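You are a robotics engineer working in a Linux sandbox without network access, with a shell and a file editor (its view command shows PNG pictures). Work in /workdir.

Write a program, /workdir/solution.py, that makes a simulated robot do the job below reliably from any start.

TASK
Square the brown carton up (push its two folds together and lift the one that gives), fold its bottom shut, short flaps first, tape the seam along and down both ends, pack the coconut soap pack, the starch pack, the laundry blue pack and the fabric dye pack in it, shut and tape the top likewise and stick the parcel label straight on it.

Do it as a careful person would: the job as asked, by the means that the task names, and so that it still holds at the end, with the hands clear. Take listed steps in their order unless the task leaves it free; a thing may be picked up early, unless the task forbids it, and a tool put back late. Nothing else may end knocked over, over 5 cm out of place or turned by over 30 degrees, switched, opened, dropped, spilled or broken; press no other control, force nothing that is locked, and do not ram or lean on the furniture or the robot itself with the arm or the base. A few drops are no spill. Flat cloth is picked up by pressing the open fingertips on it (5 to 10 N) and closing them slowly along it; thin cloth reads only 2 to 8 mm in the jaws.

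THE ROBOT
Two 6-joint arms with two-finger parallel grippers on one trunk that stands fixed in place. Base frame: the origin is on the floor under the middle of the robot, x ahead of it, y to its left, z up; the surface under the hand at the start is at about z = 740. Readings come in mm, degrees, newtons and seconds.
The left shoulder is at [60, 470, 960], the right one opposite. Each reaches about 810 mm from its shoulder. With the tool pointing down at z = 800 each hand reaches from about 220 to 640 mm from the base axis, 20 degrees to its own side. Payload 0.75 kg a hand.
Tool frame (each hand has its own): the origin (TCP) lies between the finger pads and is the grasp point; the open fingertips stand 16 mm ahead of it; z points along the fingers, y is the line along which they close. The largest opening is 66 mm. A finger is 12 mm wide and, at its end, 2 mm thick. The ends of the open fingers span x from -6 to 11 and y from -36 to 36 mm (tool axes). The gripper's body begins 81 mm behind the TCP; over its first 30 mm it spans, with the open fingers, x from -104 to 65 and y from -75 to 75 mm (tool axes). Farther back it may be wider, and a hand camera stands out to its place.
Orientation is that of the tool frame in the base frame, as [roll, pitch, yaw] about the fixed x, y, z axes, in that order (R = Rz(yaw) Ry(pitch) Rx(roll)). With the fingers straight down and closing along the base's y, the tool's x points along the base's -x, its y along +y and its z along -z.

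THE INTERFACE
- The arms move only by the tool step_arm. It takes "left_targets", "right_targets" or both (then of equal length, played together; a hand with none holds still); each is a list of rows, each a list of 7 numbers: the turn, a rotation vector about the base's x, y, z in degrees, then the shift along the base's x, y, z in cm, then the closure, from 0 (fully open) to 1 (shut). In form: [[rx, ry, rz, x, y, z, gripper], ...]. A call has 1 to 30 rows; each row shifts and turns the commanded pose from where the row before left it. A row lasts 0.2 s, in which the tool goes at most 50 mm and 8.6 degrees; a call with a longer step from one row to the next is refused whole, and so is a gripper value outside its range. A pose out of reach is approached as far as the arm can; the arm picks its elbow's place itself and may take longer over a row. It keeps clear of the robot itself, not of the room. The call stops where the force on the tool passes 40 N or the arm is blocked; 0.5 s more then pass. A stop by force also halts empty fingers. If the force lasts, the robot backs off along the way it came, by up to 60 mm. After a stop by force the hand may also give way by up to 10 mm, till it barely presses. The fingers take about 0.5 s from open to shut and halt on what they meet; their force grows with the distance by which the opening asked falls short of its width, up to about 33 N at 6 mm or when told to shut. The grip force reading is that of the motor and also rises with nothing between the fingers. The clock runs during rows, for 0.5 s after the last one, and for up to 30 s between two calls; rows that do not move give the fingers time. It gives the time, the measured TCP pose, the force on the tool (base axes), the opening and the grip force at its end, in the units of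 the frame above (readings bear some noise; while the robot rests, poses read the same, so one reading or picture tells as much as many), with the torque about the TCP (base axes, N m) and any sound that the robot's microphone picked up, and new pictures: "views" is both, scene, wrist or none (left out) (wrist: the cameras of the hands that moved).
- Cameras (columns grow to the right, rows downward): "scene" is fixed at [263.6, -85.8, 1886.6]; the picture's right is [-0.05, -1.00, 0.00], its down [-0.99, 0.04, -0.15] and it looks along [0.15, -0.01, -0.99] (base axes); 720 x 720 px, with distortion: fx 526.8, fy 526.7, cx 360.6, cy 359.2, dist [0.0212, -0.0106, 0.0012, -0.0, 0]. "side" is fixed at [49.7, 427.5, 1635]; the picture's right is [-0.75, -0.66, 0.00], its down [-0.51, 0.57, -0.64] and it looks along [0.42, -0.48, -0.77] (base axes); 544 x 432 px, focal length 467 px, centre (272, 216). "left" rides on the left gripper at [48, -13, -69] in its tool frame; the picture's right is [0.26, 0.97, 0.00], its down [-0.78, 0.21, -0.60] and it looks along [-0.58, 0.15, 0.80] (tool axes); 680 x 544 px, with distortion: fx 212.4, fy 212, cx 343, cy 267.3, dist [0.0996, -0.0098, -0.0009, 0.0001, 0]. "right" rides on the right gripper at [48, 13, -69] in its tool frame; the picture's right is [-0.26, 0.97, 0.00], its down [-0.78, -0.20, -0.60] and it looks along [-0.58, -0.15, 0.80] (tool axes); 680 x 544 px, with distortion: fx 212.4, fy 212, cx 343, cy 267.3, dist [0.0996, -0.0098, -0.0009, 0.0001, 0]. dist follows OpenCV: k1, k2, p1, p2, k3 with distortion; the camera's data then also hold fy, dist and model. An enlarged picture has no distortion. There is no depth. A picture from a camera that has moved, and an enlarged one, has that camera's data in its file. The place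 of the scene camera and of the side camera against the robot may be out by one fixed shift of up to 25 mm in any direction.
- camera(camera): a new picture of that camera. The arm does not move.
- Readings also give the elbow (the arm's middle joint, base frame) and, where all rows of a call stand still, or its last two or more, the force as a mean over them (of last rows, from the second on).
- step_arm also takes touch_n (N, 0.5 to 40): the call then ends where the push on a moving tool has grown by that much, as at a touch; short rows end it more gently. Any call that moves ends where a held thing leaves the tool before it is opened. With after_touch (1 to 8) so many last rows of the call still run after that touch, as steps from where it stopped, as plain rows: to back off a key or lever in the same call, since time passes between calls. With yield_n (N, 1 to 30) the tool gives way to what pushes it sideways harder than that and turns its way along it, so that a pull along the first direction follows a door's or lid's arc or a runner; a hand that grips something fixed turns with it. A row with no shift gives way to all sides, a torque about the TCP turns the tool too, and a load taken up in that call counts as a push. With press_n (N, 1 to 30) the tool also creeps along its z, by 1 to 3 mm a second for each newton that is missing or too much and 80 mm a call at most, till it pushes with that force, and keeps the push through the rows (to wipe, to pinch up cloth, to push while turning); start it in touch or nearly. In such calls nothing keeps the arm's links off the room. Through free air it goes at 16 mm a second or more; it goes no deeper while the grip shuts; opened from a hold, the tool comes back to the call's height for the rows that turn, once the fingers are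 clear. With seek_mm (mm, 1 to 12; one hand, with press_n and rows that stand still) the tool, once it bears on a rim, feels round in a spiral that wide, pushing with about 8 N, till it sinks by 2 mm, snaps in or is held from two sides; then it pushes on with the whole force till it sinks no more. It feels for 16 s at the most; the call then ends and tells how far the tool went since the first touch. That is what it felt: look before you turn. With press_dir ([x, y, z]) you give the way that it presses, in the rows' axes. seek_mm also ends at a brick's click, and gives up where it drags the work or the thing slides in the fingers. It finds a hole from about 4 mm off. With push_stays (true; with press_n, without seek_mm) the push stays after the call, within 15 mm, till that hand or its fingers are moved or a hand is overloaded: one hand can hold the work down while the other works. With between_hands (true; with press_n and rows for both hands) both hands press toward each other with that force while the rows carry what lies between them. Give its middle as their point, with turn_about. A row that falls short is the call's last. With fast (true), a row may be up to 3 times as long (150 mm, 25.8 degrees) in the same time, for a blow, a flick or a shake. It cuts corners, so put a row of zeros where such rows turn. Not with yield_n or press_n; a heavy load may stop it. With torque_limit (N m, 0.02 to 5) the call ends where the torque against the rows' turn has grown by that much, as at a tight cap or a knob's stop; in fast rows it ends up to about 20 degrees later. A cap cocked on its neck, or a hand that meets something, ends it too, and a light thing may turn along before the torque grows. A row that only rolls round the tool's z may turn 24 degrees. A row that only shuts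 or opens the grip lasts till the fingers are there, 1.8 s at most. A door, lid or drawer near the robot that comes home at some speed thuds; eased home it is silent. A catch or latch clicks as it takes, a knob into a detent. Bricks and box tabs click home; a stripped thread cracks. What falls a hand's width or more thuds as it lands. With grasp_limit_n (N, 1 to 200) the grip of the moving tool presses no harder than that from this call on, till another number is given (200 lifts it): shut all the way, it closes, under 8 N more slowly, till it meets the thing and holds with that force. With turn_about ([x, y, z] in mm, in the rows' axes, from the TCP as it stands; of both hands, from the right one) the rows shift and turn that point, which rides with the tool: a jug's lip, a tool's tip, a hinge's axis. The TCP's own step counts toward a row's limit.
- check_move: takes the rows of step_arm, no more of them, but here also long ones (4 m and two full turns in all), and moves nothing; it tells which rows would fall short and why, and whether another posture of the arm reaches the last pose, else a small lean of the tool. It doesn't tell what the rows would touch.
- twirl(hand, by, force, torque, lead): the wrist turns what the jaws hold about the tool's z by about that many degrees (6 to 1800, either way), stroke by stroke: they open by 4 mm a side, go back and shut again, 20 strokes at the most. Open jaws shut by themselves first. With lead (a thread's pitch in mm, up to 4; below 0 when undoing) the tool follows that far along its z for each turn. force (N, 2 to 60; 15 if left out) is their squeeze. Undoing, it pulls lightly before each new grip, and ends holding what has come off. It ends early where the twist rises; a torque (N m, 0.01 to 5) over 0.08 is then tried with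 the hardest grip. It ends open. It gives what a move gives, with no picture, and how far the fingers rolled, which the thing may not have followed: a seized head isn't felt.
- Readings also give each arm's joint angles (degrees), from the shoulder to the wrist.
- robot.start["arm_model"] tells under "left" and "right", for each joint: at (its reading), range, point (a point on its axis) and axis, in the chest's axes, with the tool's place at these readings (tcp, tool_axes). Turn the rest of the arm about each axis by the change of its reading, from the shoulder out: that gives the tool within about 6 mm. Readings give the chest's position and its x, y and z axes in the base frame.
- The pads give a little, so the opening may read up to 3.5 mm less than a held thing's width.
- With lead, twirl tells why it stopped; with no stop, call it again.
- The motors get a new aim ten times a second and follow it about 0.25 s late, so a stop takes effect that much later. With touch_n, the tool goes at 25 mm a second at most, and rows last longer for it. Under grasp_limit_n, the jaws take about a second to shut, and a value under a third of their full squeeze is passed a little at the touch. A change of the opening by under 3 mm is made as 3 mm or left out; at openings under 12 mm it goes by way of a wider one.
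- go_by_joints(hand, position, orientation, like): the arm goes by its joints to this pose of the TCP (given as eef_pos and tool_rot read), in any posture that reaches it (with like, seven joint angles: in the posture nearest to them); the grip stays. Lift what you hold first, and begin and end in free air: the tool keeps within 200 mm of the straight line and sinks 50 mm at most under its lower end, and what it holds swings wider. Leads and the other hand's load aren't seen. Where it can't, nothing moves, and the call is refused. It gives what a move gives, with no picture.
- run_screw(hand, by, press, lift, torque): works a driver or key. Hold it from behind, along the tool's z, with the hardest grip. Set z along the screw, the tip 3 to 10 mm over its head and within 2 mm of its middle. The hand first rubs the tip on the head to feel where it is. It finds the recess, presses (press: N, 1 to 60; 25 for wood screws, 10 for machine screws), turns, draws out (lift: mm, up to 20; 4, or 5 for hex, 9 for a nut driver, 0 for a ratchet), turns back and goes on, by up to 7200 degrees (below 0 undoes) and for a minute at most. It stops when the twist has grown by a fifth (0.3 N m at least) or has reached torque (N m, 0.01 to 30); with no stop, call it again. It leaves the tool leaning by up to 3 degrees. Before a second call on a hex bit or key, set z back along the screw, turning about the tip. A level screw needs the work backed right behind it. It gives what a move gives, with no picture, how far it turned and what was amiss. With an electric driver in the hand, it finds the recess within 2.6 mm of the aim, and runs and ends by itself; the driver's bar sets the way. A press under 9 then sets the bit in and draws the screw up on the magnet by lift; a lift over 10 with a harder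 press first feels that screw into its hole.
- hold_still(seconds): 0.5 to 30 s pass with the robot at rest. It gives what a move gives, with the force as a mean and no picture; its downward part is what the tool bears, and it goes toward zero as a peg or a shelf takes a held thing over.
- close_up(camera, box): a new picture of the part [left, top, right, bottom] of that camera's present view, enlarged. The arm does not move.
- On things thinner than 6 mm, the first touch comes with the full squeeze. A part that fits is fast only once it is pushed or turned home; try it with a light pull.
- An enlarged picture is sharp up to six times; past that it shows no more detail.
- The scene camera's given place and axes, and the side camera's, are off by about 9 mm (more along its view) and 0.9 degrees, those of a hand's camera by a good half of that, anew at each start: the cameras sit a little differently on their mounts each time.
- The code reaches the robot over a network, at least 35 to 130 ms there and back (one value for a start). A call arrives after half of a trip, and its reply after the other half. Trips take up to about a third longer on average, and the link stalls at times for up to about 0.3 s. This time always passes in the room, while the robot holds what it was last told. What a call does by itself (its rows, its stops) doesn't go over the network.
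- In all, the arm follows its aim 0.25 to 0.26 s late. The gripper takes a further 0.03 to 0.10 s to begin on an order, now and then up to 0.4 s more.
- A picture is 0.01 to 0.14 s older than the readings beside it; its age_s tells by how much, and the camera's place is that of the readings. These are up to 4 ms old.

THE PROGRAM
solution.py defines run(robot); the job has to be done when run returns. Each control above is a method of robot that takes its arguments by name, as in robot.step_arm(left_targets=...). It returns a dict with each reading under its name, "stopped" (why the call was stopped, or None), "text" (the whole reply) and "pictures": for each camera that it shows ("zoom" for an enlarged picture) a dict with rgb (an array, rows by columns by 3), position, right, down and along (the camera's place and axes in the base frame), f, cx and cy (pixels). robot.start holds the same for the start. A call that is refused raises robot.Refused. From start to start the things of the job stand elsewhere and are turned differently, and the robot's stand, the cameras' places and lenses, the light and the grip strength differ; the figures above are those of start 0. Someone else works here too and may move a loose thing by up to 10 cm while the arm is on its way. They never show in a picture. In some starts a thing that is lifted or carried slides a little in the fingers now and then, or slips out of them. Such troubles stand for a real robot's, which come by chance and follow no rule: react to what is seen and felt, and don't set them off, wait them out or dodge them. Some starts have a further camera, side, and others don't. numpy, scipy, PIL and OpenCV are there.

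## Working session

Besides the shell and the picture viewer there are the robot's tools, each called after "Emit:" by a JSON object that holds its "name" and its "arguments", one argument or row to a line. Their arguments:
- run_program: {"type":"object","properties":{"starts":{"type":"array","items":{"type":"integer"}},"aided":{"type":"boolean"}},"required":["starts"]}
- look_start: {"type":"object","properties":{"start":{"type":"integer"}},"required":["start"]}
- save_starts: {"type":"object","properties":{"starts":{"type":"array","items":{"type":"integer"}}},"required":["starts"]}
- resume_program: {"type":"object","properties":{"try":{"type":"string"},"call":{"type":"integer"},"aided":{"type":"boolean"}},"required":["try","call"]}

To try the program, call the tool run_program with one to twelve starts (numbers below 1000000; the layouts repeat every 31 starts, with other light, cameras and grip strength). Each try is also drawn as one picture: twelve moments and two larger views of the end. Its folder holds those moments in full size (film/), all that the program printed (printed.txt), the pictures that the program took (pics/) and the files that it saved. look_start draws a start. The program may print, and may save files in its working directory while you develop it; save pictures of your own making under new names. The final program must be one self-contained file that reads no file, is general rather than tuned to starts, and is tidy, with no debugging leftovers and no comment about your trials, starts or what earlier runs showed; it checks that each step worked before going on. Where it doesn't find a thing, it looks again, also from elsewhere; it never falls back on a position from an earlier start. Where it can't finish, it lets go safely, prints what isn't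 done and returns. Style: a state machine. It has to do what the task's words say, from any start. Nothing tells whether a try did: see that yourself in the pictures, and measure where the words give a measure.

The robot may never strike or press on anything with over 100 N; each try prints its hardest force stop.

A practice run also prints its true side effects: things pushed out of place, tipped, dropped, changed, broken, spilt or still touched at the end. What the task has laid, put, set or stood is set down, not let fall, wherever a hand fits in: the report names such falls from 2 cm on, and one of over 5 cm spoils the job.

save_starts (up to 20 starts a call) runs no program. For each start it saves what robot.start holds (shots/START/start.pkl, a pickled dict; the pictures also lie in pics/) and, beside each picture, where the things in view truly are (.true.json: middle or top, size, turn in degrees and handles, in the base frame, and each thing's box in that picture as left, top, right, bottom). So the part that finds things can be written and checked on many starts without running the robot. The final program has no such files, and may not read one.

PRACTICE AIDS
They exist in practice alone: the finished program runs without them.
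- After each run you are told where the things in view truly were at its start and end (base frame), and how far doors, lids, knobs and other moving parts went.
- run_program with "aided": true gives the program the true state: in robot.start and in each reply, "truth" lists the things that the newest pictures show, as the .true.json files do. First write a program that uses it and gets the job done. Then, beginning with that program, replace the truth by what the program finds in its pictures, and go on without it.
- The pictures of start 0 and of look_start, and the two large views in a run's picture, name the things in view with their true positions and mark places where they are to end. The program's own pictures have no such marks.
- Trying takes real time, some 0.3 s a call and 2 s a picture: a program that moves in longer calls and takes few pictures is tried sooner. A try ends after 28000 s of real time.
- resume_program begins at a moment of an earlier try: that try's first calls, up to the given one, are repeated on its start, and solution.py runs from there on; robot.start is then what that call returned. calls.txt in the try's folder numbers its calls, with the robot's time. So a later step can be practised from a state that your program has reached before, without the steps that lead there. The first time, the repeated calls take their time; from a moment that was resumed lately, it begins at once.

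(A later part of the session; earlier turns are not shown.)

View /workdir/v/all0.png

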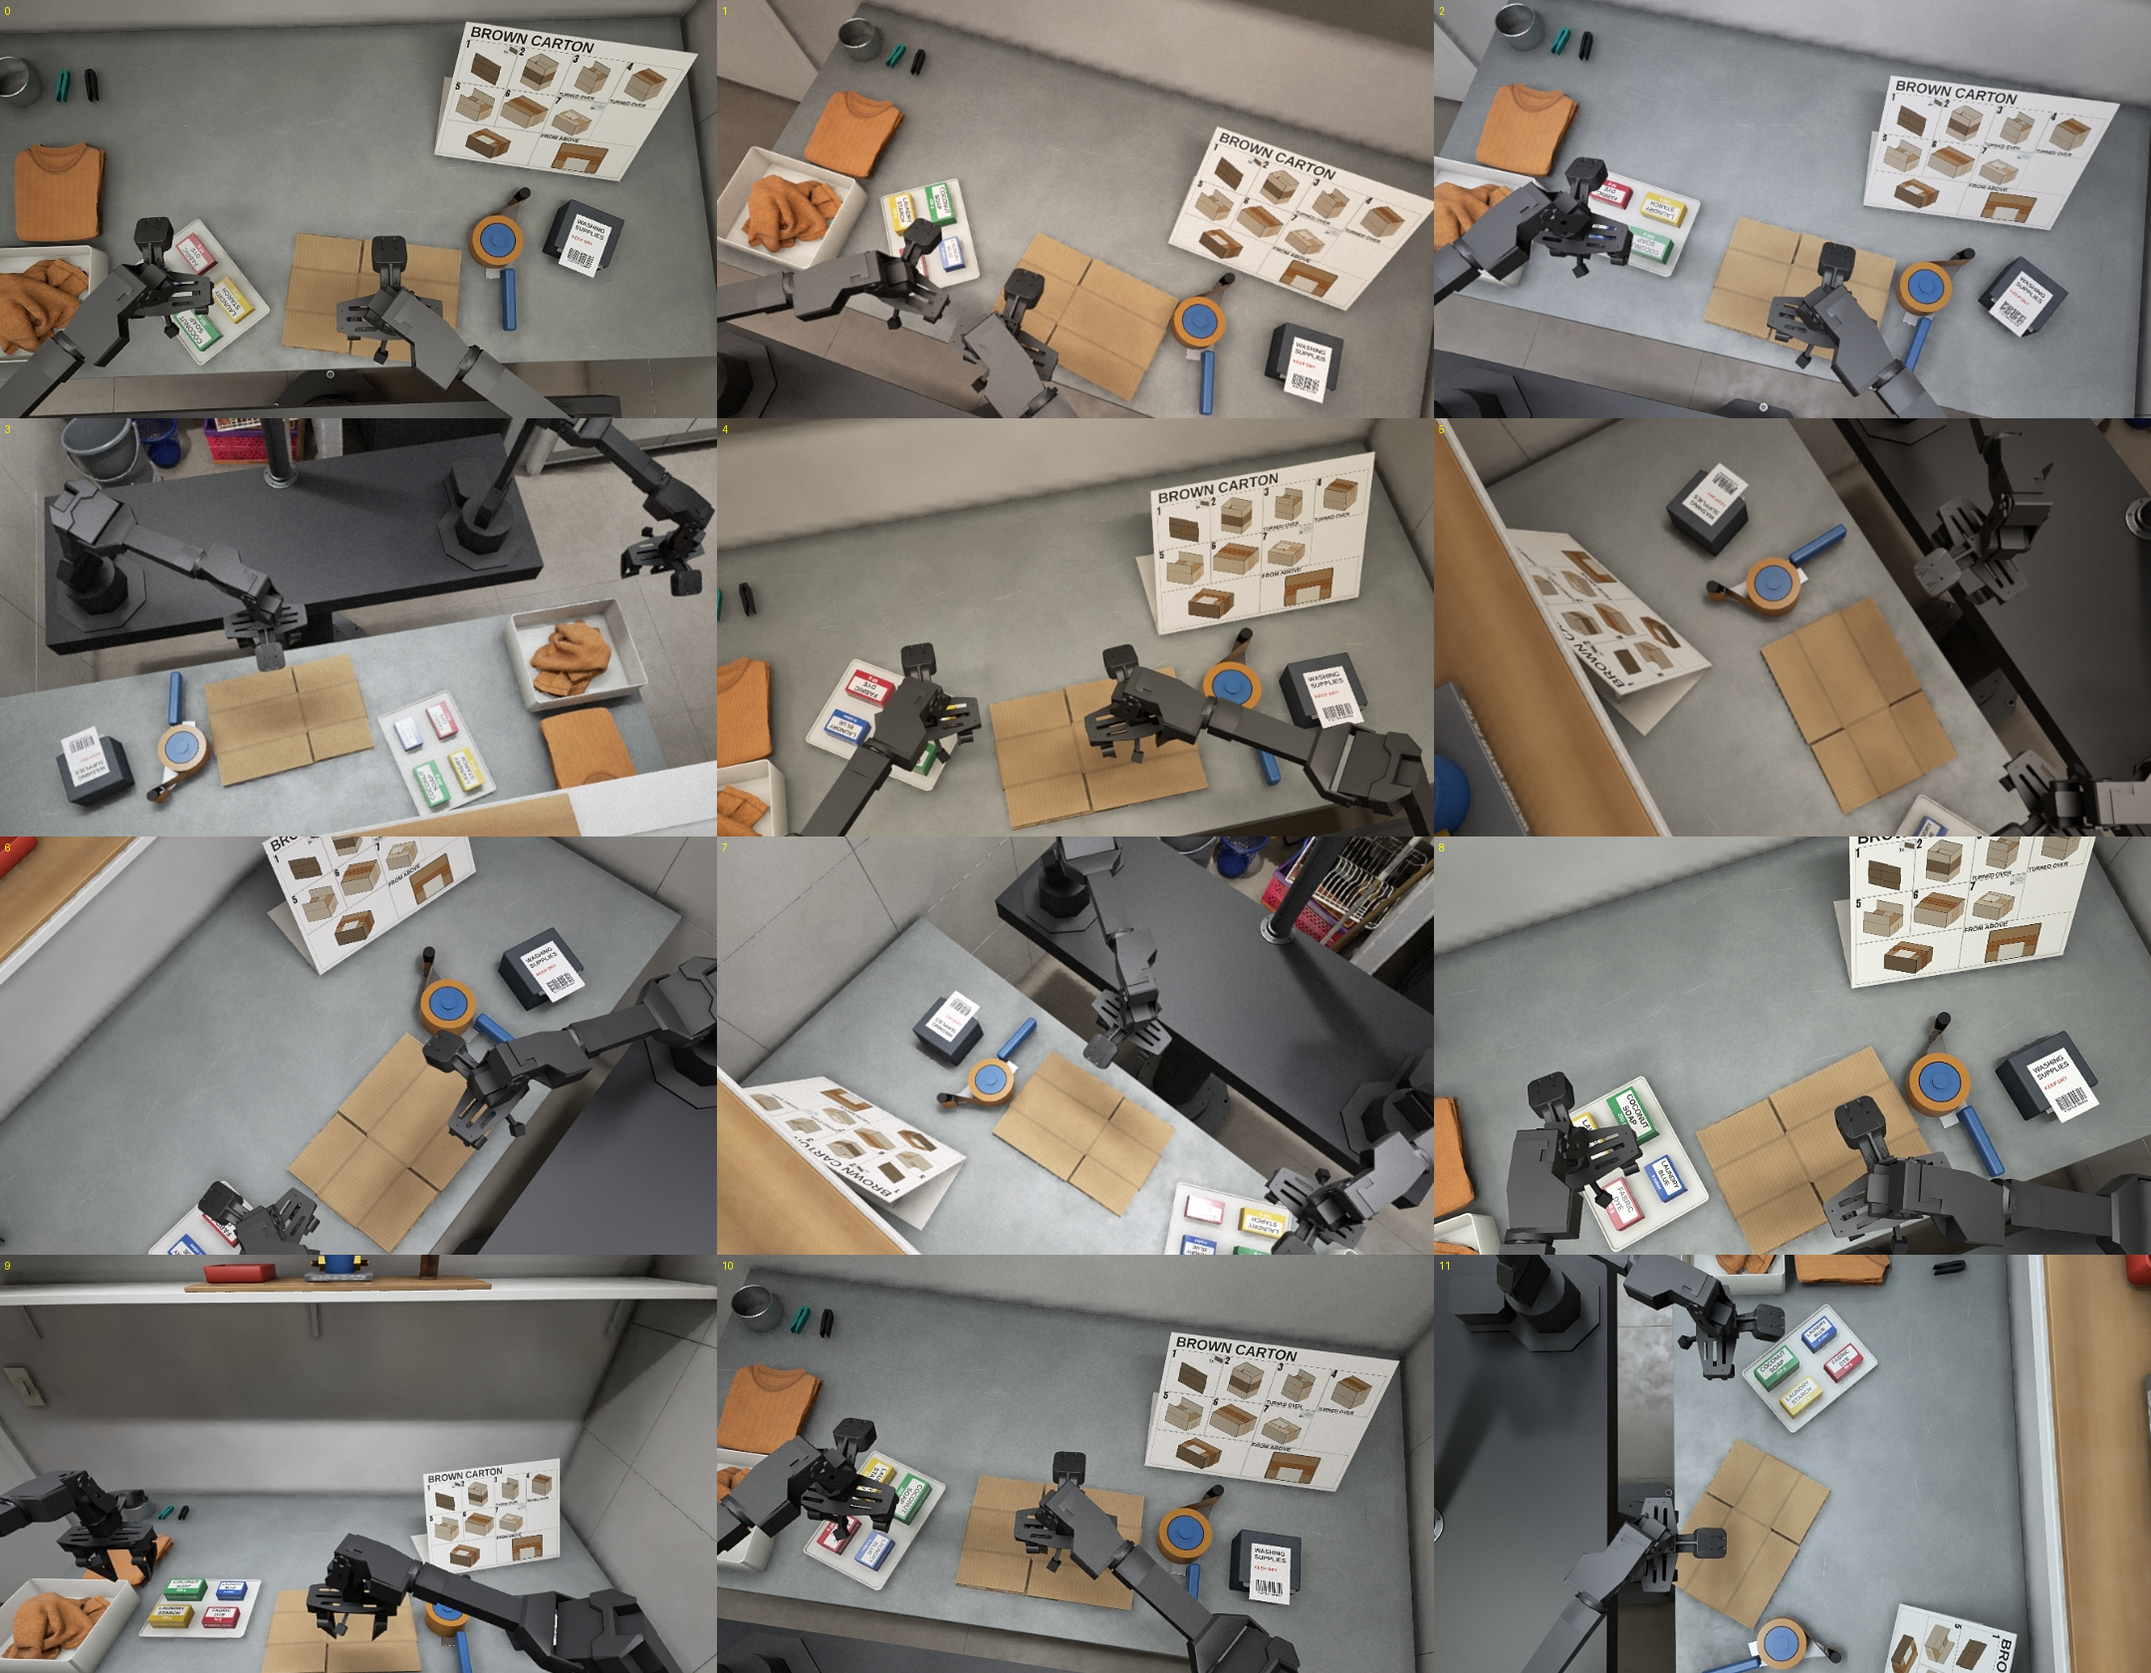

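```bash
cd /workdir; python3 -c "
import json,glob,pickle
for s in range(31):
    T={}
    for f in glob.glob(f'shots/{s}/pics/*.true.json'):
        for x in json.load(open(f))['things']: T[x['name']]=x
    st=pickle.load(open(f'shots/{s}/start.pkl','rb'))
    def g(n):
        x=T.get(n)
        return '%s/%s'%([int(v) for v in x['centre']],int(x['yaw'])) if x else '-'
    print(s,'C',g('brown carton'),'T',g('goods tray'),'G',g('blue tape gun'),'L',g('parcel label'),'cam',st['pictures']['scene']['position'].astype(int),int(st['pictures']['scene']['f']), 'side' in st['pictures'], st['chest position'])
names=set()
for f in glob.glob('shots/*/pics/*.true.json'):
    for x in json.load(open(f))['things']:
        if x['name'] not in names: 
            names.add(x['name']); 
            if 'carton' not in x['name'] and 'pack' not in x['name']: print(x)
print(names)
"
cat > solution.py <<'E'
import numpy as np
from PIL import Image
def run(robot):
    r=robot.step_arm(left_targets=[[0,0,0,0,2.5,0.5,0]]*10, right_targets=[[0,0,0,-0.5,-3.5,0.7,0]]*10, views='both')
    print(r['text'])
    for n,b in [('card',[430,95,710,275]),('c1',[440,110,570,200]),('c2',[560,120,700,215]),('c3',[440,165,620,260]),('gun',[440,260,600,420]),('label',[530,270,640,370]),('carton',[270,290,480,460])]:
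        r=robot.close_up(camera='scene',box=b)
        Image.fromarray(r['pictures']['zoom']['rgb']).save(f'z_{n}.png')
        print({k:v for k,v in r['pictures']['zoom'].items() if k!='rgb'}, r['pictures']['zoom']['rgb'].shape)
    print(r.get('truth'))
    print(dir(robot))
E
```

```text
0 C [407, -59, 742]/-99 T [425, 241, 745]/-53 G - L [483, -575, 815]/-115 cam [ 263  -85 1886] 526 True [-0.1, -0.1, 960.0]
1 C [471, -69, 742]/-98 T [514, 257, 745]/125 G - L [486, -620, 815]/-89 cam [ 207 -227 1863] 503 True [0.3, -0.0, 960.0]
2 C [475, 11, 742]/-94 T [540, 343, 745]/-6 G [487, -321, 769]/-10 L [526, -507, 815]/-119 cam [ 203  -86 1843] 518 True [-0.2, -0.1, 960.0]
3 C [416, -8, 742]/-86 T - G - L [451, -530, 815]/-75 cam [ 803    3 2004] 538 True [-0.2, -0.0, 959.9]
4 C [446, 40, 742]/-90 T [572, 336, 745]/-35 G - L [420, -472, 815]/-90 cam [ -89  113 2143] 793 True [-0.1, -0.0, 960.0]
5 C [453, 85, 742]/-94 T [513, 367, 745]/117 G - L [483, -486, 815]/-70 cam [ 684  121 1906] 591 True [0.1, -0.1, 960.1]
6 C [423, 54, 742]/-92 T [509, 353, 745]/-96 G - L [380, -461, 815]/-112 cam [ 195  380 2152] 772 True [-0.1, -0.2, 960.1]
7 C [472, 19, 742]/-84 T [463, 350, 745]/-154 G - L [477, -470, 815]/-85 cam [ 722  119 1911] 499 True [-0.1, -0.1, 959.7]
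8 C [421, 91, 742]/-83 T [524, 339, 745]/100 G - L [378, -420, 815]/-84 cam [ 265  121 1848] 612 True [0.1, -0.0, 960.1]
9 C [430, 148, 742]/-87 T [489, 451, 745]/-180 G [426, -200, 769]/-4 L [411, -402, 815]/-83 cam [ -93    3 1491] 339 True [0.1, -0.1, 960.0]
10 C [446, 90, 742]/-90 T [438, 393, 745]/72 G - L [420, -422, 815]/-90 cam [  76  -69 1866] 557 True [-0.0, 0.0, 960.0]
11 C [497, 38, 742]/-121 T [619, 355, 745]/-52 G - L [420, -494, 815]/-68 cam [ 551 -111 1895] 497 True [-0.1, -0.1, 960.2]
12 C [427, -72, 742]/-73 T - G - L [459, -578, 815]/-97 cam [ 112  -90 2054] 685 True [-0.0, 0.1, 960.0]
13 C [423, 9, 742]/-109 T [483, 267, 745]/91 G - L [391, -489, 815]/-90 cam [ 683 -250 1860] 517 True [-0.0, 0.2, 960.0]
14 C [446, 140, 742]/-90 T - G [451, -215, 769]/0 L [420, -372, 815]/-90 cam [ -58 -146 2156] 716 True [0.2, 0.0, 960.0]
15 C [446, -10, 742]/-90 T [455, 274, 745]/-124 G - L [420, -522, 815]/-90 cam [  97    6 1864] 676 True [0.2, 0.1, 960.0]
16 C [407, -42, 742]/-92 T [545, 285, 745]/37 G - L [371, -566, 815]/-100 cam [ 339  137 1841] 622 True [-0.1, -0.0, 959.9]
17 C [414, -10, 742]/-83 T [461, 284, 745]/37 G - L [448, -511, 815]/-88 cam [ 196 -408 1834] 533 True [0.1, 0.0, 960.1]
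18 C [467, 72, 742]/-87 T - G [473, -254, 769]/1 L [532, -427, 815]/-95 cam [ 159   64 1890] 657 True [0.1, -0.1, 960.0]
19 C [427, -65, 742]/-98 T - G [431, -407, 769]/-3 L [484, -558, 815]/-89 cam [ 424  -12 1893] 575 True [-0.1, -0.1, 959.9]
20 C [425, 113, 742]/-79 T [537, 419, 745]/157 G - L [427, -404, 815]/-76 cam [ 540   60 1861] 517 True [-0.1, 0.1, 960.1]
21 C [418, -16, 742]/-96 T [413, 285, 745]/37 G - L [396, -535, 815]/-100 cam [ 613 -193 1917] 573 True [0.1, 0.0, 960.1]
22 C [395, 77, 742]/-95 T [472, 409, 745]/13 G - L [354, -454, 815]/-69 cam [ 338  238 1885] 514 True [0.2, 0.0, 959.9]
23 C [425, 93, 742]/-76 T - G - L [485, -436, 815]/-87 cam [ 107  273 1929] 762 True [-0.1, 0.3, 960.0]
24 C [390, -56, 742]/-103 T - G [455, -390, 769]/7 L [397, -621, 815]/-67 cam [ 266  127 1865] 674 True [-0.2, -0.2, 960.0]
25 C [395, 128, 742]/-65 T [530, 467, 745]/100 G [450, -186, 769]/0 L [415, -413, 815]/-104 cam [ 101  282 1829] 600 True [0.0, -0.1, 959.9]
26 C [446, -10, 742]/-90 T [413, 272, 745]/-152 G - L [401, -515, 815]/-98 cam [ 669  191 1838] 651 True [0.1, -0.0, 959.9]
27 C [496, 90, 742]/-90 T [520, 366, 745]/-13 G [501, -265, 769]/0 L [470, -422, 815]/-90 cam [ 218 -211 1855] 503 True [-0.1, -0.0, 960.0]
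28 C [436, 77, 742]/-101 T [500, 410, 745]/92 G [495, -274, 769]/14 L [406, -469, 815]/-73 cam [ 305 -103 1910] 508 True [0.0, 0.0, 960.1]
29 C [446, 40, 742]/-90 T [497, 380, 745]/-100 G - L [420, -472, 815]/-90 cam [-119   -2 1458] 323 True [-0.1, 0.1, 960.1]
30 C [472, 40, 742]/-88 T [555, 357, 745]/52 G - L [445, -459, 815]/-103 cam [ 210  -74 1885] 554 True [0.2, 0.1, 959.9]
{'name': 'parcel label', 'centre': [451.0, -530.0, 815.0], 'size': [76.0, 114.0, 0.0], 'yaw': -75.0, 'tilt': 0, 'foot_top_z': [814.0, 816.0], 'box': [439, 189, 485, 206]}
{'name': 'orange t-shirt', 'centre': [404.0, 634.0, 776.0], 'corners': [[302.0, 685.0, 748.0], [451.0, 517.0, 752.0], [503.0, 600.0, 746.0], [333.0, 734.0, 748.0]], 'top_z': 855.0, 'own_corners': [[325.0, 630.0, 745.0], [397.0, 638.0, 745.0], [453.0, 536.0, 745.0], [349.0, 711.0, 745.0]], 'lies_open': 0.2, 'neck': [488.0, 611.0, 749.0], 'box': [49, 299, 143, 364]}
{'name': 'white wash basket', 'centre': [401.0, 625.0, 780.0], 'size': [270.0, 230.0, 80.0], 'yaw': -90.0, 'tilt': 0, 'foot_top_z': [740.0, 820.0], 'box': [16, 276, 179, 401]}
{'name': 'goods tray', 'centre': [524.0, 339.0, 745.0], 'size': [190.0, 265.0, 10.0], 'yaw': 100.0, 'tilt': 0, 'foot_top_z': [740.0, 750.0], 'box': [168, 290, 280, 349]}
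{'name': 'blue tape gun', 'centre': [501.0, -265.0, 769.0], 'size': [307.0, 125.0, 58.0], 'yaw': 0.0, 'tilt': 0, 'foot_top_z': [740.0, 798.0], 'handles': [[407.0, -282.0, 769.0]], 'box': [318, 136, 403, 219]}
{'name': 'label feeder', 'centre': [431.0, -462.0, 777.0], 'size': [120.0, 118.0, 75.0], 'yaw': -73.0, 'tilt': 0, 'foot_top_z': [740.0, 815.0], 'box': [282, 85, 319, 125]}
{'goods tray', 'brown carton right bottom flap', 'brown carton back top flap', 'brown carton left bottom flap', 'brown carton left top flap', 'brown carton', 'brown carton back wall', 'starch pack', 'orange t-shirt', 'white wash basket', 'fabric dye pack', 'brown carton back bottom flap', 'blue tape gun', 'brown carton inside', 'parcel label', 'coconut soap pack', 'brown carton front top flap', 'label feeder', 'brown carton front bottom flap', 'laundry blue pack', 'brown carton left wall'}
```

Emit:
{"name": "run_program", "arguments": {
  "starts": [0],
  "aided": true
}}

```text
start 0: the program ran to its end; ended at 5 s after 8 calls; force stops 0; side effects: none; picture: runs/003_start0/film.png
truly, at the start (base frame, mm): brown carton middle [407.0, -59.0, 742.0], turned -99.0 degrees; coconut soap pack middle [347.0, 238.0, 762.0], turned 37.0 degrees; brown carton inside top [363.0, -53.0, 818.0], turned -99.0 degrees; starch pack middle [400.0, 168.0, 761.0], turned 37.0 degrees; laundry blue pack middle [449.0, 315.0, 759.0], turned 37.0 degrees; fabric dye pack middle [502.0, 245.0, 758.0], turned 37.0 degrees; parcel label middle [483.0, -575.0, 815.0], turned -115.0 degrees; goods tray middle [425.0, 241.0, 745.0], turned -53.0 degrees; brown carton back bottom flap middle [296.0, -194.0, 751.0], turned to 0.0 degrees (shut 90.0, open 0.0); brown carton back wall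 middle [384.0, -208.0, 751.0], turned to 178.0 degrees (shut 90.0, open 0.0); brown carton front bottom flap middle [319.0, -46.0, 742.0], turned to 0.0 degrees (shut 90.0, open 0.0); brown carton left bottom flap middle [328.0, -12.0, 748.0], turned to 0.0 degrees (shut 90.0, open 0.0); brown carton left wall middle [412.0, -25.0, 748.0], turned to 2.0 degrees (shut 90.0, open 0.0); brown carton back top flap middle [472.0, -221.0, 751.0], turned to 0.0 degrees (shut 90.0, open 0.0); brown carton front top flap middle [495.0, -73.0, 742.0], turned to 0.0 degrees (shut 90.0, open 0.0); brown carton left top flap middle [496.0, -38.0, 748.0], turned to 0.0 degrees (shut 90.0, open 0.0)
truly, at the end (base frame, mm): brown carton middle [407.0, -59.0, 742.0], turned -99.0 degrees; coconut soap pack middle [347.0, 238.0, 762.0], turned 37.0 degrees; brown carton inside top [363.0, -53.0, 818.0], turned -99.0 degrees; starch pack middle [400.0, 168.0, 761.0], turned 37.0 degrees; laundry blue pack middle [449.0, 315.0, 759.0], turned 37.0 degrees; fabric dye pack middle [502.0, 245.0, 758.0], turned 37.0 degrees; parcel label middle [483.0, -575.0, 815.0], turned -115.0 degrees; orange t-shirt middle [404.0, 584.0, 776.0], its own corners (two of the hem, then the upper outer ends) [[325.0, 580.0, 745.0], [397.0, 588.0, 745.0], [453.0, 486.0, 745.0], [349.0, 661.0, 745.0]], the middle of its top edge [488.0, 561.0, 749.0], 20% lying open; white wash basket middle [401.0, 575.0, 780.0], turned -90.0 degrees; goods tray middle [425.0, 241.0, 745.0], turned -53.0 degrees; folded orange t-shirt middle [651.0, 540.0, 771.0], turned -89.0 degrees; blue tape gun middle [468.0, -410.0, 769.0], turned -3.0 degrees; label feeder middle [506.0, -586.0, 777.0], turned -115.0 degrees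; folded orange t-shirt middle [661.0, 544.0, 750.0], turned -91.0 degrees
truly, parts that move: brown carton back bottom flap turns from 90 (shut) to 0 (open) degrees: 0 at the start, 0 to 0 on the way, 0 at the end; brown carton back wall turns from 90 (shut) to 0 (open) degrees: 178 at the start, 178 to 178 on the way, 178 at the end; brown carton front bottom flap turns from 90 (shut) to 0 (open) degrees: 0 at the start, 0 to 0 on the way, 0 at the end; brown carton left bottom flap turns from 90 (shut) to 0 (open) degrees: 0 at the start, 0 to 0 on the way, 0 at the end; brown carton left wall turns from 90 (shut) to 0 (open) degrees: 2 at the start, 2 to 2 on the way, 2 at the end; brown carton back top flap turns from 90 (shut) to 0 (open) degrees: 0 at the start, 0 to 0 on the way, 0 at the end; brown carton front top flap turns from 90 (shut) to 0 (open) degrees: 0 at the start, 0 to 0 on the way, 0 at the end; brown carton left top flap turns from 90 (shut) to 0 (open) degrees: 0 at the start, 0 to 0 on the way, 0 at the end
7.0, 238.0, 762.0], 'size': [95.0, 52.0, 36.0], 'yaw': 37.0, 'tilt': 0, 'foot_top_z': [744.0, 780.0]}, {'name': 'brown carton inside', 'top': [363.0, -53.0, 818.0], 'size': [208.0, 138.0], 'yaw': -99.0}, {'name': 'starch pack', 'centre': [400.0, 168.0, 761.0], 'size': [90.0, 50.0, 34.0], 'yaw': 37.0, 'tilt': 0, 'foot_top_z': [744.0, 778.0]}, {'name': 'laundry blue pack', 'centre': [449.0, 315.0, 759.0], 'size': [70.0, 46.0, 30.0], 'yaw': 37.0, 'tilt': 0, 'foot_top_z': [744.0, 774.0]}, {'name': 'fabric dye pack', 'centre': [502.0, 245.0, 758.0], 'size': [80.0, 48.0, 28.0], 'yaw': 37.0, 'tilt': 0, 'foot_top_z': [744.0, 772.0]}, {'name': 'parcel label', 'centre': [483.0, -575.0, 815.0], 'size': [76.0, 114.0, 0.0], 'yaw': -115.0, 'tilt': 0, 'foot_top_z':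 [814.0, 816.0]}, {'name': 'orange t-shirt', 'centre': [404.0, 584.0, 776.0], 'corners': [[303.0, 635.0, 748.0], [452.0, 467.0, 752.0], [504.0, 549.0, 746.0], [333.0, 684.0, 748.0]], 'top_z': 855.0, 'own_corners': [[325.0, 580.0, 745.0], [397.0, 588.0, 745.0], [453.0, 486.0, 745.0], [349.0, 661.0, 745.0]], 'lies_open': 0.2, 'neck': [488.0, 561.0, 749.0]}, {'name': 'white wash basket', 'centre': [401.0, 575.0, 780.0], 'size': [270.0, 230.0, 80.0], 'yaw': -90.0, 'tilt': 0, 'foot_top_z': [740.0, 820.0]}, {'name': 'goods tray', 'centre': [425.0, 241.0, 745.0], 'size': [190.0, 265.0, 10.0], 'yaw': -53.0, 'tilt': 0, 'foot_top_z': [740.0, 750.0]}, {'name': 'folded orange t-shirt', 'centre': [651.0, 540.0, 771.0], 'size': [189.0, 229.0, 21.0], 'yaw': -89.0, 'tilt': 0, 'foot_top_z': [761.0, 782.0]}, {'name': 'blue tape gun', 'centre': [468.0, -410.0, 769.0], 'size': [307.0, 125.0, 58.0], 'yaw': -3.0, 'tilt': 0, 'foot_top_z': [740.0, 798.0], 'handles': [[374.0, -422.0, 769.0]]}, {'name': 'label feeder', 'centre': [506.0, -586.0, 777.0], 'size': [120.0, 118.0, 75.0], 'yaw': -115.0, 'tilt': 0, 'foot_top_z': [740.0, 815.0]}, {'name': 'folded orange t-shirt', 'centre': [661.0, 544.0, 750.0], 'size': [189.0, 229.0, 21.0], 'yaw': -91.0, 'tilt': 0, 'foot_top_z': [738.0, 762.0]}]
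['Refused', '__class__', '__delattr__', '__dict__', '__dir__', '__doc__', '__eq__', '__firstlineno__', '__format__', '__ge__', '__getattr__', '__getattribute__', '__getstate__', '__gt__', '__hash__', '__init__', '__init_subclass__', '__le__', '__lt__', '__module__', '__ne__', '__new__', '__reduce__', '__reduce_ex__', '__repr__', '__setattr__', '__sizeof__', '__static_attributes__', '__str__', '__subclasshook__', '__weakref__', '_answer', '_n', 'start']
```

```bash
cd /workdir; ls -R runs/003_start0; cat runs/003_start0/calls.txt; head -c 3500 runs/003_start0/printed.txt
```

```text
runs/003_start0:
calls.txt
film
film.png
pics
printed.txt
solution.py
z_c1.png
z_c2.png
z_c3.png
z_card.png
z_carton.png
z_gun.png
z_label.png

runs/003_start0/film:
00_0s.png
01_0s.png
02_0s.png
03_3s.png
04_3s.png
05_3s.png
06_3s.png
07_3s.png
08_3s.png
09_5s.png
10_5s.png
11_5s.png

runs/003_start0/pics:
000_left.json
000_left.png
000_right.json
000_right.png
000_scene.json
000_scene.png
000_side.json
000_side.png
001_left.json
001_left.png
001_right.json
001_right.png
001_scene.json
001_scene.png
002_zoom.json
002_zoom.png
003_zoom.json
003_zoom.png
004_zoom.json
004_zoom.png
005_zoom.json
005_zoom.png
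006_zoom.json
006_zoom.png
007_zoom.json
007_zoom.png
008_zoom.json
008_zoom.png
1 2.6 s step_arm
2 2.7 s close_up
3 3.0 s close_up
4 3.3 s close_up
5 3.6 s close_up
6 3.9 s close_up
7 4.2 s close_up
8 4.6 s close_up
t: 2.6
left_eef_pos: [373.1, 444.8, 1052.1]
left_tool_rot: [180.0, -1.5, 180.0]
left_contact_force: [5.9, -1.0, -4.0]
left_wrist_torque: [-0.03, -0.27, 0.01]
left_grip_width: 65.9
left_gripper_force: 0.0
left_joint angles: [4.5, -7.5, 0.0, 100.1, 0.2, 89.0, 4.4]
left_elbow: [80.0, 468.0, 1265.0]
right_eef_pos: [275.6, -493.3, 1117.1]
right_tool_rot: [179.5, -1.4, -179.8]
right_contact_force: [0.7, 0.5, -5.9]
right_wrist_torque: [-0.06, -0.24, -0.08]
right_grip_width: 65.9
right_gripper_force: 0.0
right_joint angles: [-6.5, -24.8, 0.0, 103.4, 0.3, 103.0, -6.7]
right_elbow: [-10.9, -461.9, 1257.2]
left joints allow a turn about the tool's z of: [170.0, -170.0]
right joints allow a turn about the tool's z of: [180.0, -160.0]
chest position: [-0.1, -0.1, 960.0]
chest axes: [[1.0, 0.0, 0.0], [0.0, 1.0, 0.0], [0.0, 0.0, 1.0]]
{'position': array([ 263.6,  -85.8, 1886.6]), 'right': array([-0.0453, -0.999 ,  0.    ]), 'down': array([-0.9874,  0.0448, -0.1515]), 'along': array([ 0.1513, -0.0069, -0.9885]), 'f': 1365.4, 'cx': -179.3, 'cy': 810.1, 'age_s': 0.045} (720, 720, 3)
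{'position': array([ 263.6,  -85.8, 1886.6]), 'right': array([-0.0453, -0.999 ,  0.    ]), 'down': array([-0.9874,  0.0448, -0.1515]), 'along': array([ 0.1513, -0.0069, -0.9885]), 'f': 2929.4, 'cx': -440.0, 'cy': 1492.3, 'age_s': 0.021} (720, 720, 3)
{'position': array([ 263.6,  -85.8, 1886.6]), 'right': array([-0.0453, -0.999 ,  0.    ]), 'down': array([-0.9874,  0.0448, -0.1515]), 'along': array([ 0.1513, -0.0069, -0.9885]), 'f': 2735.6, 'cx': -1030.2, 'cy': 1351.1, 'age_s': 0.02} (720, 720, 3)
{'position': array([ 263.6,  -85.8, 1886.6]), 'right': array([-0.0453, -0.999 ,  0.    ]), 'down': array([-0.9874,  0.0448, -0.1515]), 'along': array([ 0.1513, -0.0069, -0.9885]), 'f': 2118.4, 'cx': -318.6, 'cy': 948.7, 'age_s': 0.053} (720, 720, 3)
{'position': array([ 263.6,  -85.8, 1886.6]), 'right': array([-0.0453, -0.999 ,  0.    ]), 'down': array([-0.9874,  0.0448, -0.1515]), 'along': array([ 0.1513, -0.0069, -0.9885]), 'f': 2372.1, 'cx': -355.6, 'cy': 446.3, 'age_s': 0.052} (720, 720, 3)
{'position': array([ 263.6,  -85.8, 1886.6]), 'right': array([-0.0453, -0.999 ,  0.    ]), 'down': array([-0.9874,  0.0448, -0.1515]), 'along': array([ 0.1513, -0.0069, -0.9885]), 'f': 3478.5, 'cx': -1115.9, 'cy': 618.7, 'age_s': 0.048} (720, 720, 3)
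{'position': array([ 263.6,  -85.8, 1886.6]), 'right': array([-0.0453, -0.999 ,  0.    ]), 'down': array([-0.9874,  0.0448, -0.1515]), 'along': array([ 0.1513, -0.0069, -0.9885]), 'f': 1808.0, 'cx': 310.6, 'cy': 305.9, 'age_s': 0.043} (720, 720, 3)
[{'name': 'brown carton', 'centre': [407.0, -59.0, 742.0], 'size': [220.0, 101.0, 4.0], 'yaw': -99.0, 'tilt': 0, 'foot_top_z': [740.0, 743.0]}, {'name': 'coconut soap pack', 'centre': [347.0, 238.0, 762.0], 'size': [95.0, 52.0, 36.0], 'yaw': 37.0, 'tilt': 0, 'foot_top_z': [744.0, 780.0]}, {'name': 'brown carton inside', 'top': [363.0, -53.0, 818.0], 'size': [208.0, 138.0], 'yaw': -99.0}, {'name': 'starch pack', 'centre': [400.0, 168.0, 761.0], 'size': [90.0, 50.0, 34.0], 'yaw': 37.0, 'tilt': 0, 'foot_top_z': [744.0, 778.0]}, {'name': 'laundry blue pack', 'centre': [449.0, 315.0, 759.0], 'size': [70.0, 46.0, 30.0], 'yaw': 37.0, 'tilt': 0, 'foot_top_z': [744.0, 774.0]}, {'name': 'fabric dye pack', 'centre': [502.0, 245.0, 758.0], 'size': [80.0, 48.0, 28.0], 'yaw': 37.0, 'tilt': 0, 'foot_top_z': [744.0, 772.0]}, {'name': 'parcel label', 'centre': [483.0, -575.0, 815.0], 'size': [76.0, 114.0, 0.0], 'yaw': -
```

View /workdir/runs/003_start0/film.png

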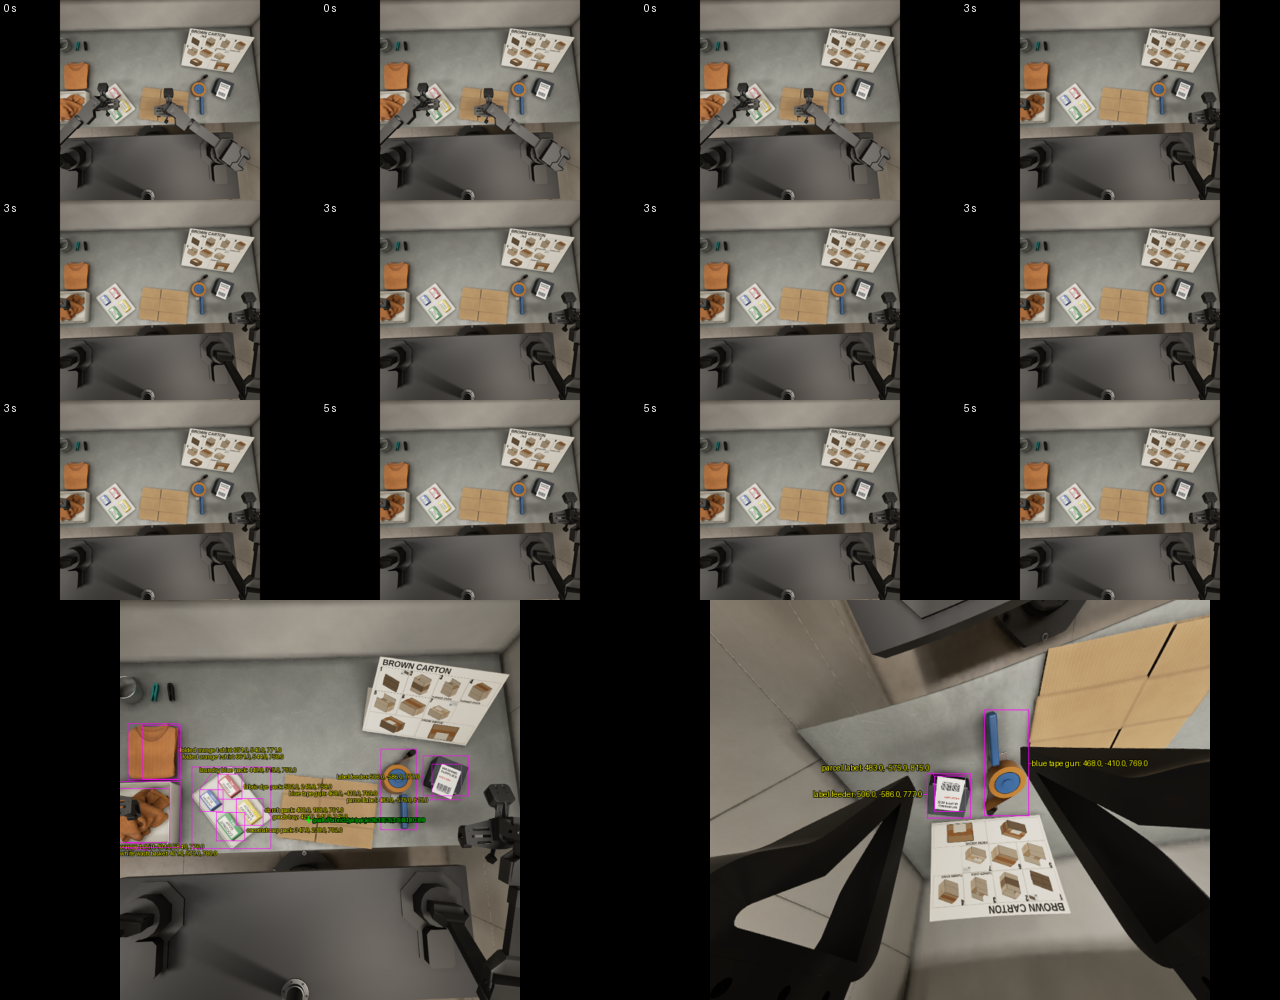

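```bash
cd /workdir; cat > mont.py <<'E'
import sys
from PIL import Image, ImageDraw
def mont(files,out,cols=2,w=None):
    ims=[Image.open(f).convert('RGB') for f in files]
    if w: ims=[i.resize((w,int(i.height*w/i.width)),Image.LANCZOS) for i in ims]
    cw=max(i.width for i in ims); ch=max(i.height for i in ims)
    rows=(len(ims)+cols-1)//cols
    W=Image.new('RGB',(cw*cols,ch*rows))
    for k,(i,f) in enumerate(zip(ims,files)):
        d=ImageDraw.Draw(i); t=f.split('/')[-1]
        d.rectangle((0,0,7*len(t),13),fill=(0,0,0)); d.text((2,1),t,fill=(255,255,0))
        W.paste(i,((k%cols)*cw,(k//cols)*ch))
    W.save(out)
if __name__=='__main__':
    mont(sys.argv[4:],sys.argv[1],int(sys.argv[2]),int(sys.argv[3]) or None)
E
R=runs/003_start0; python3 mont.py v/a.png 2 0 $R/z_c1.png $R/z_c2.png $R/z_c3.png $R/z_card.png; python3 mont.py v/b.png 2 0 $R/z_gun.png $R/z_label.png $R/z_carton.png
```

```text
(no output)
```

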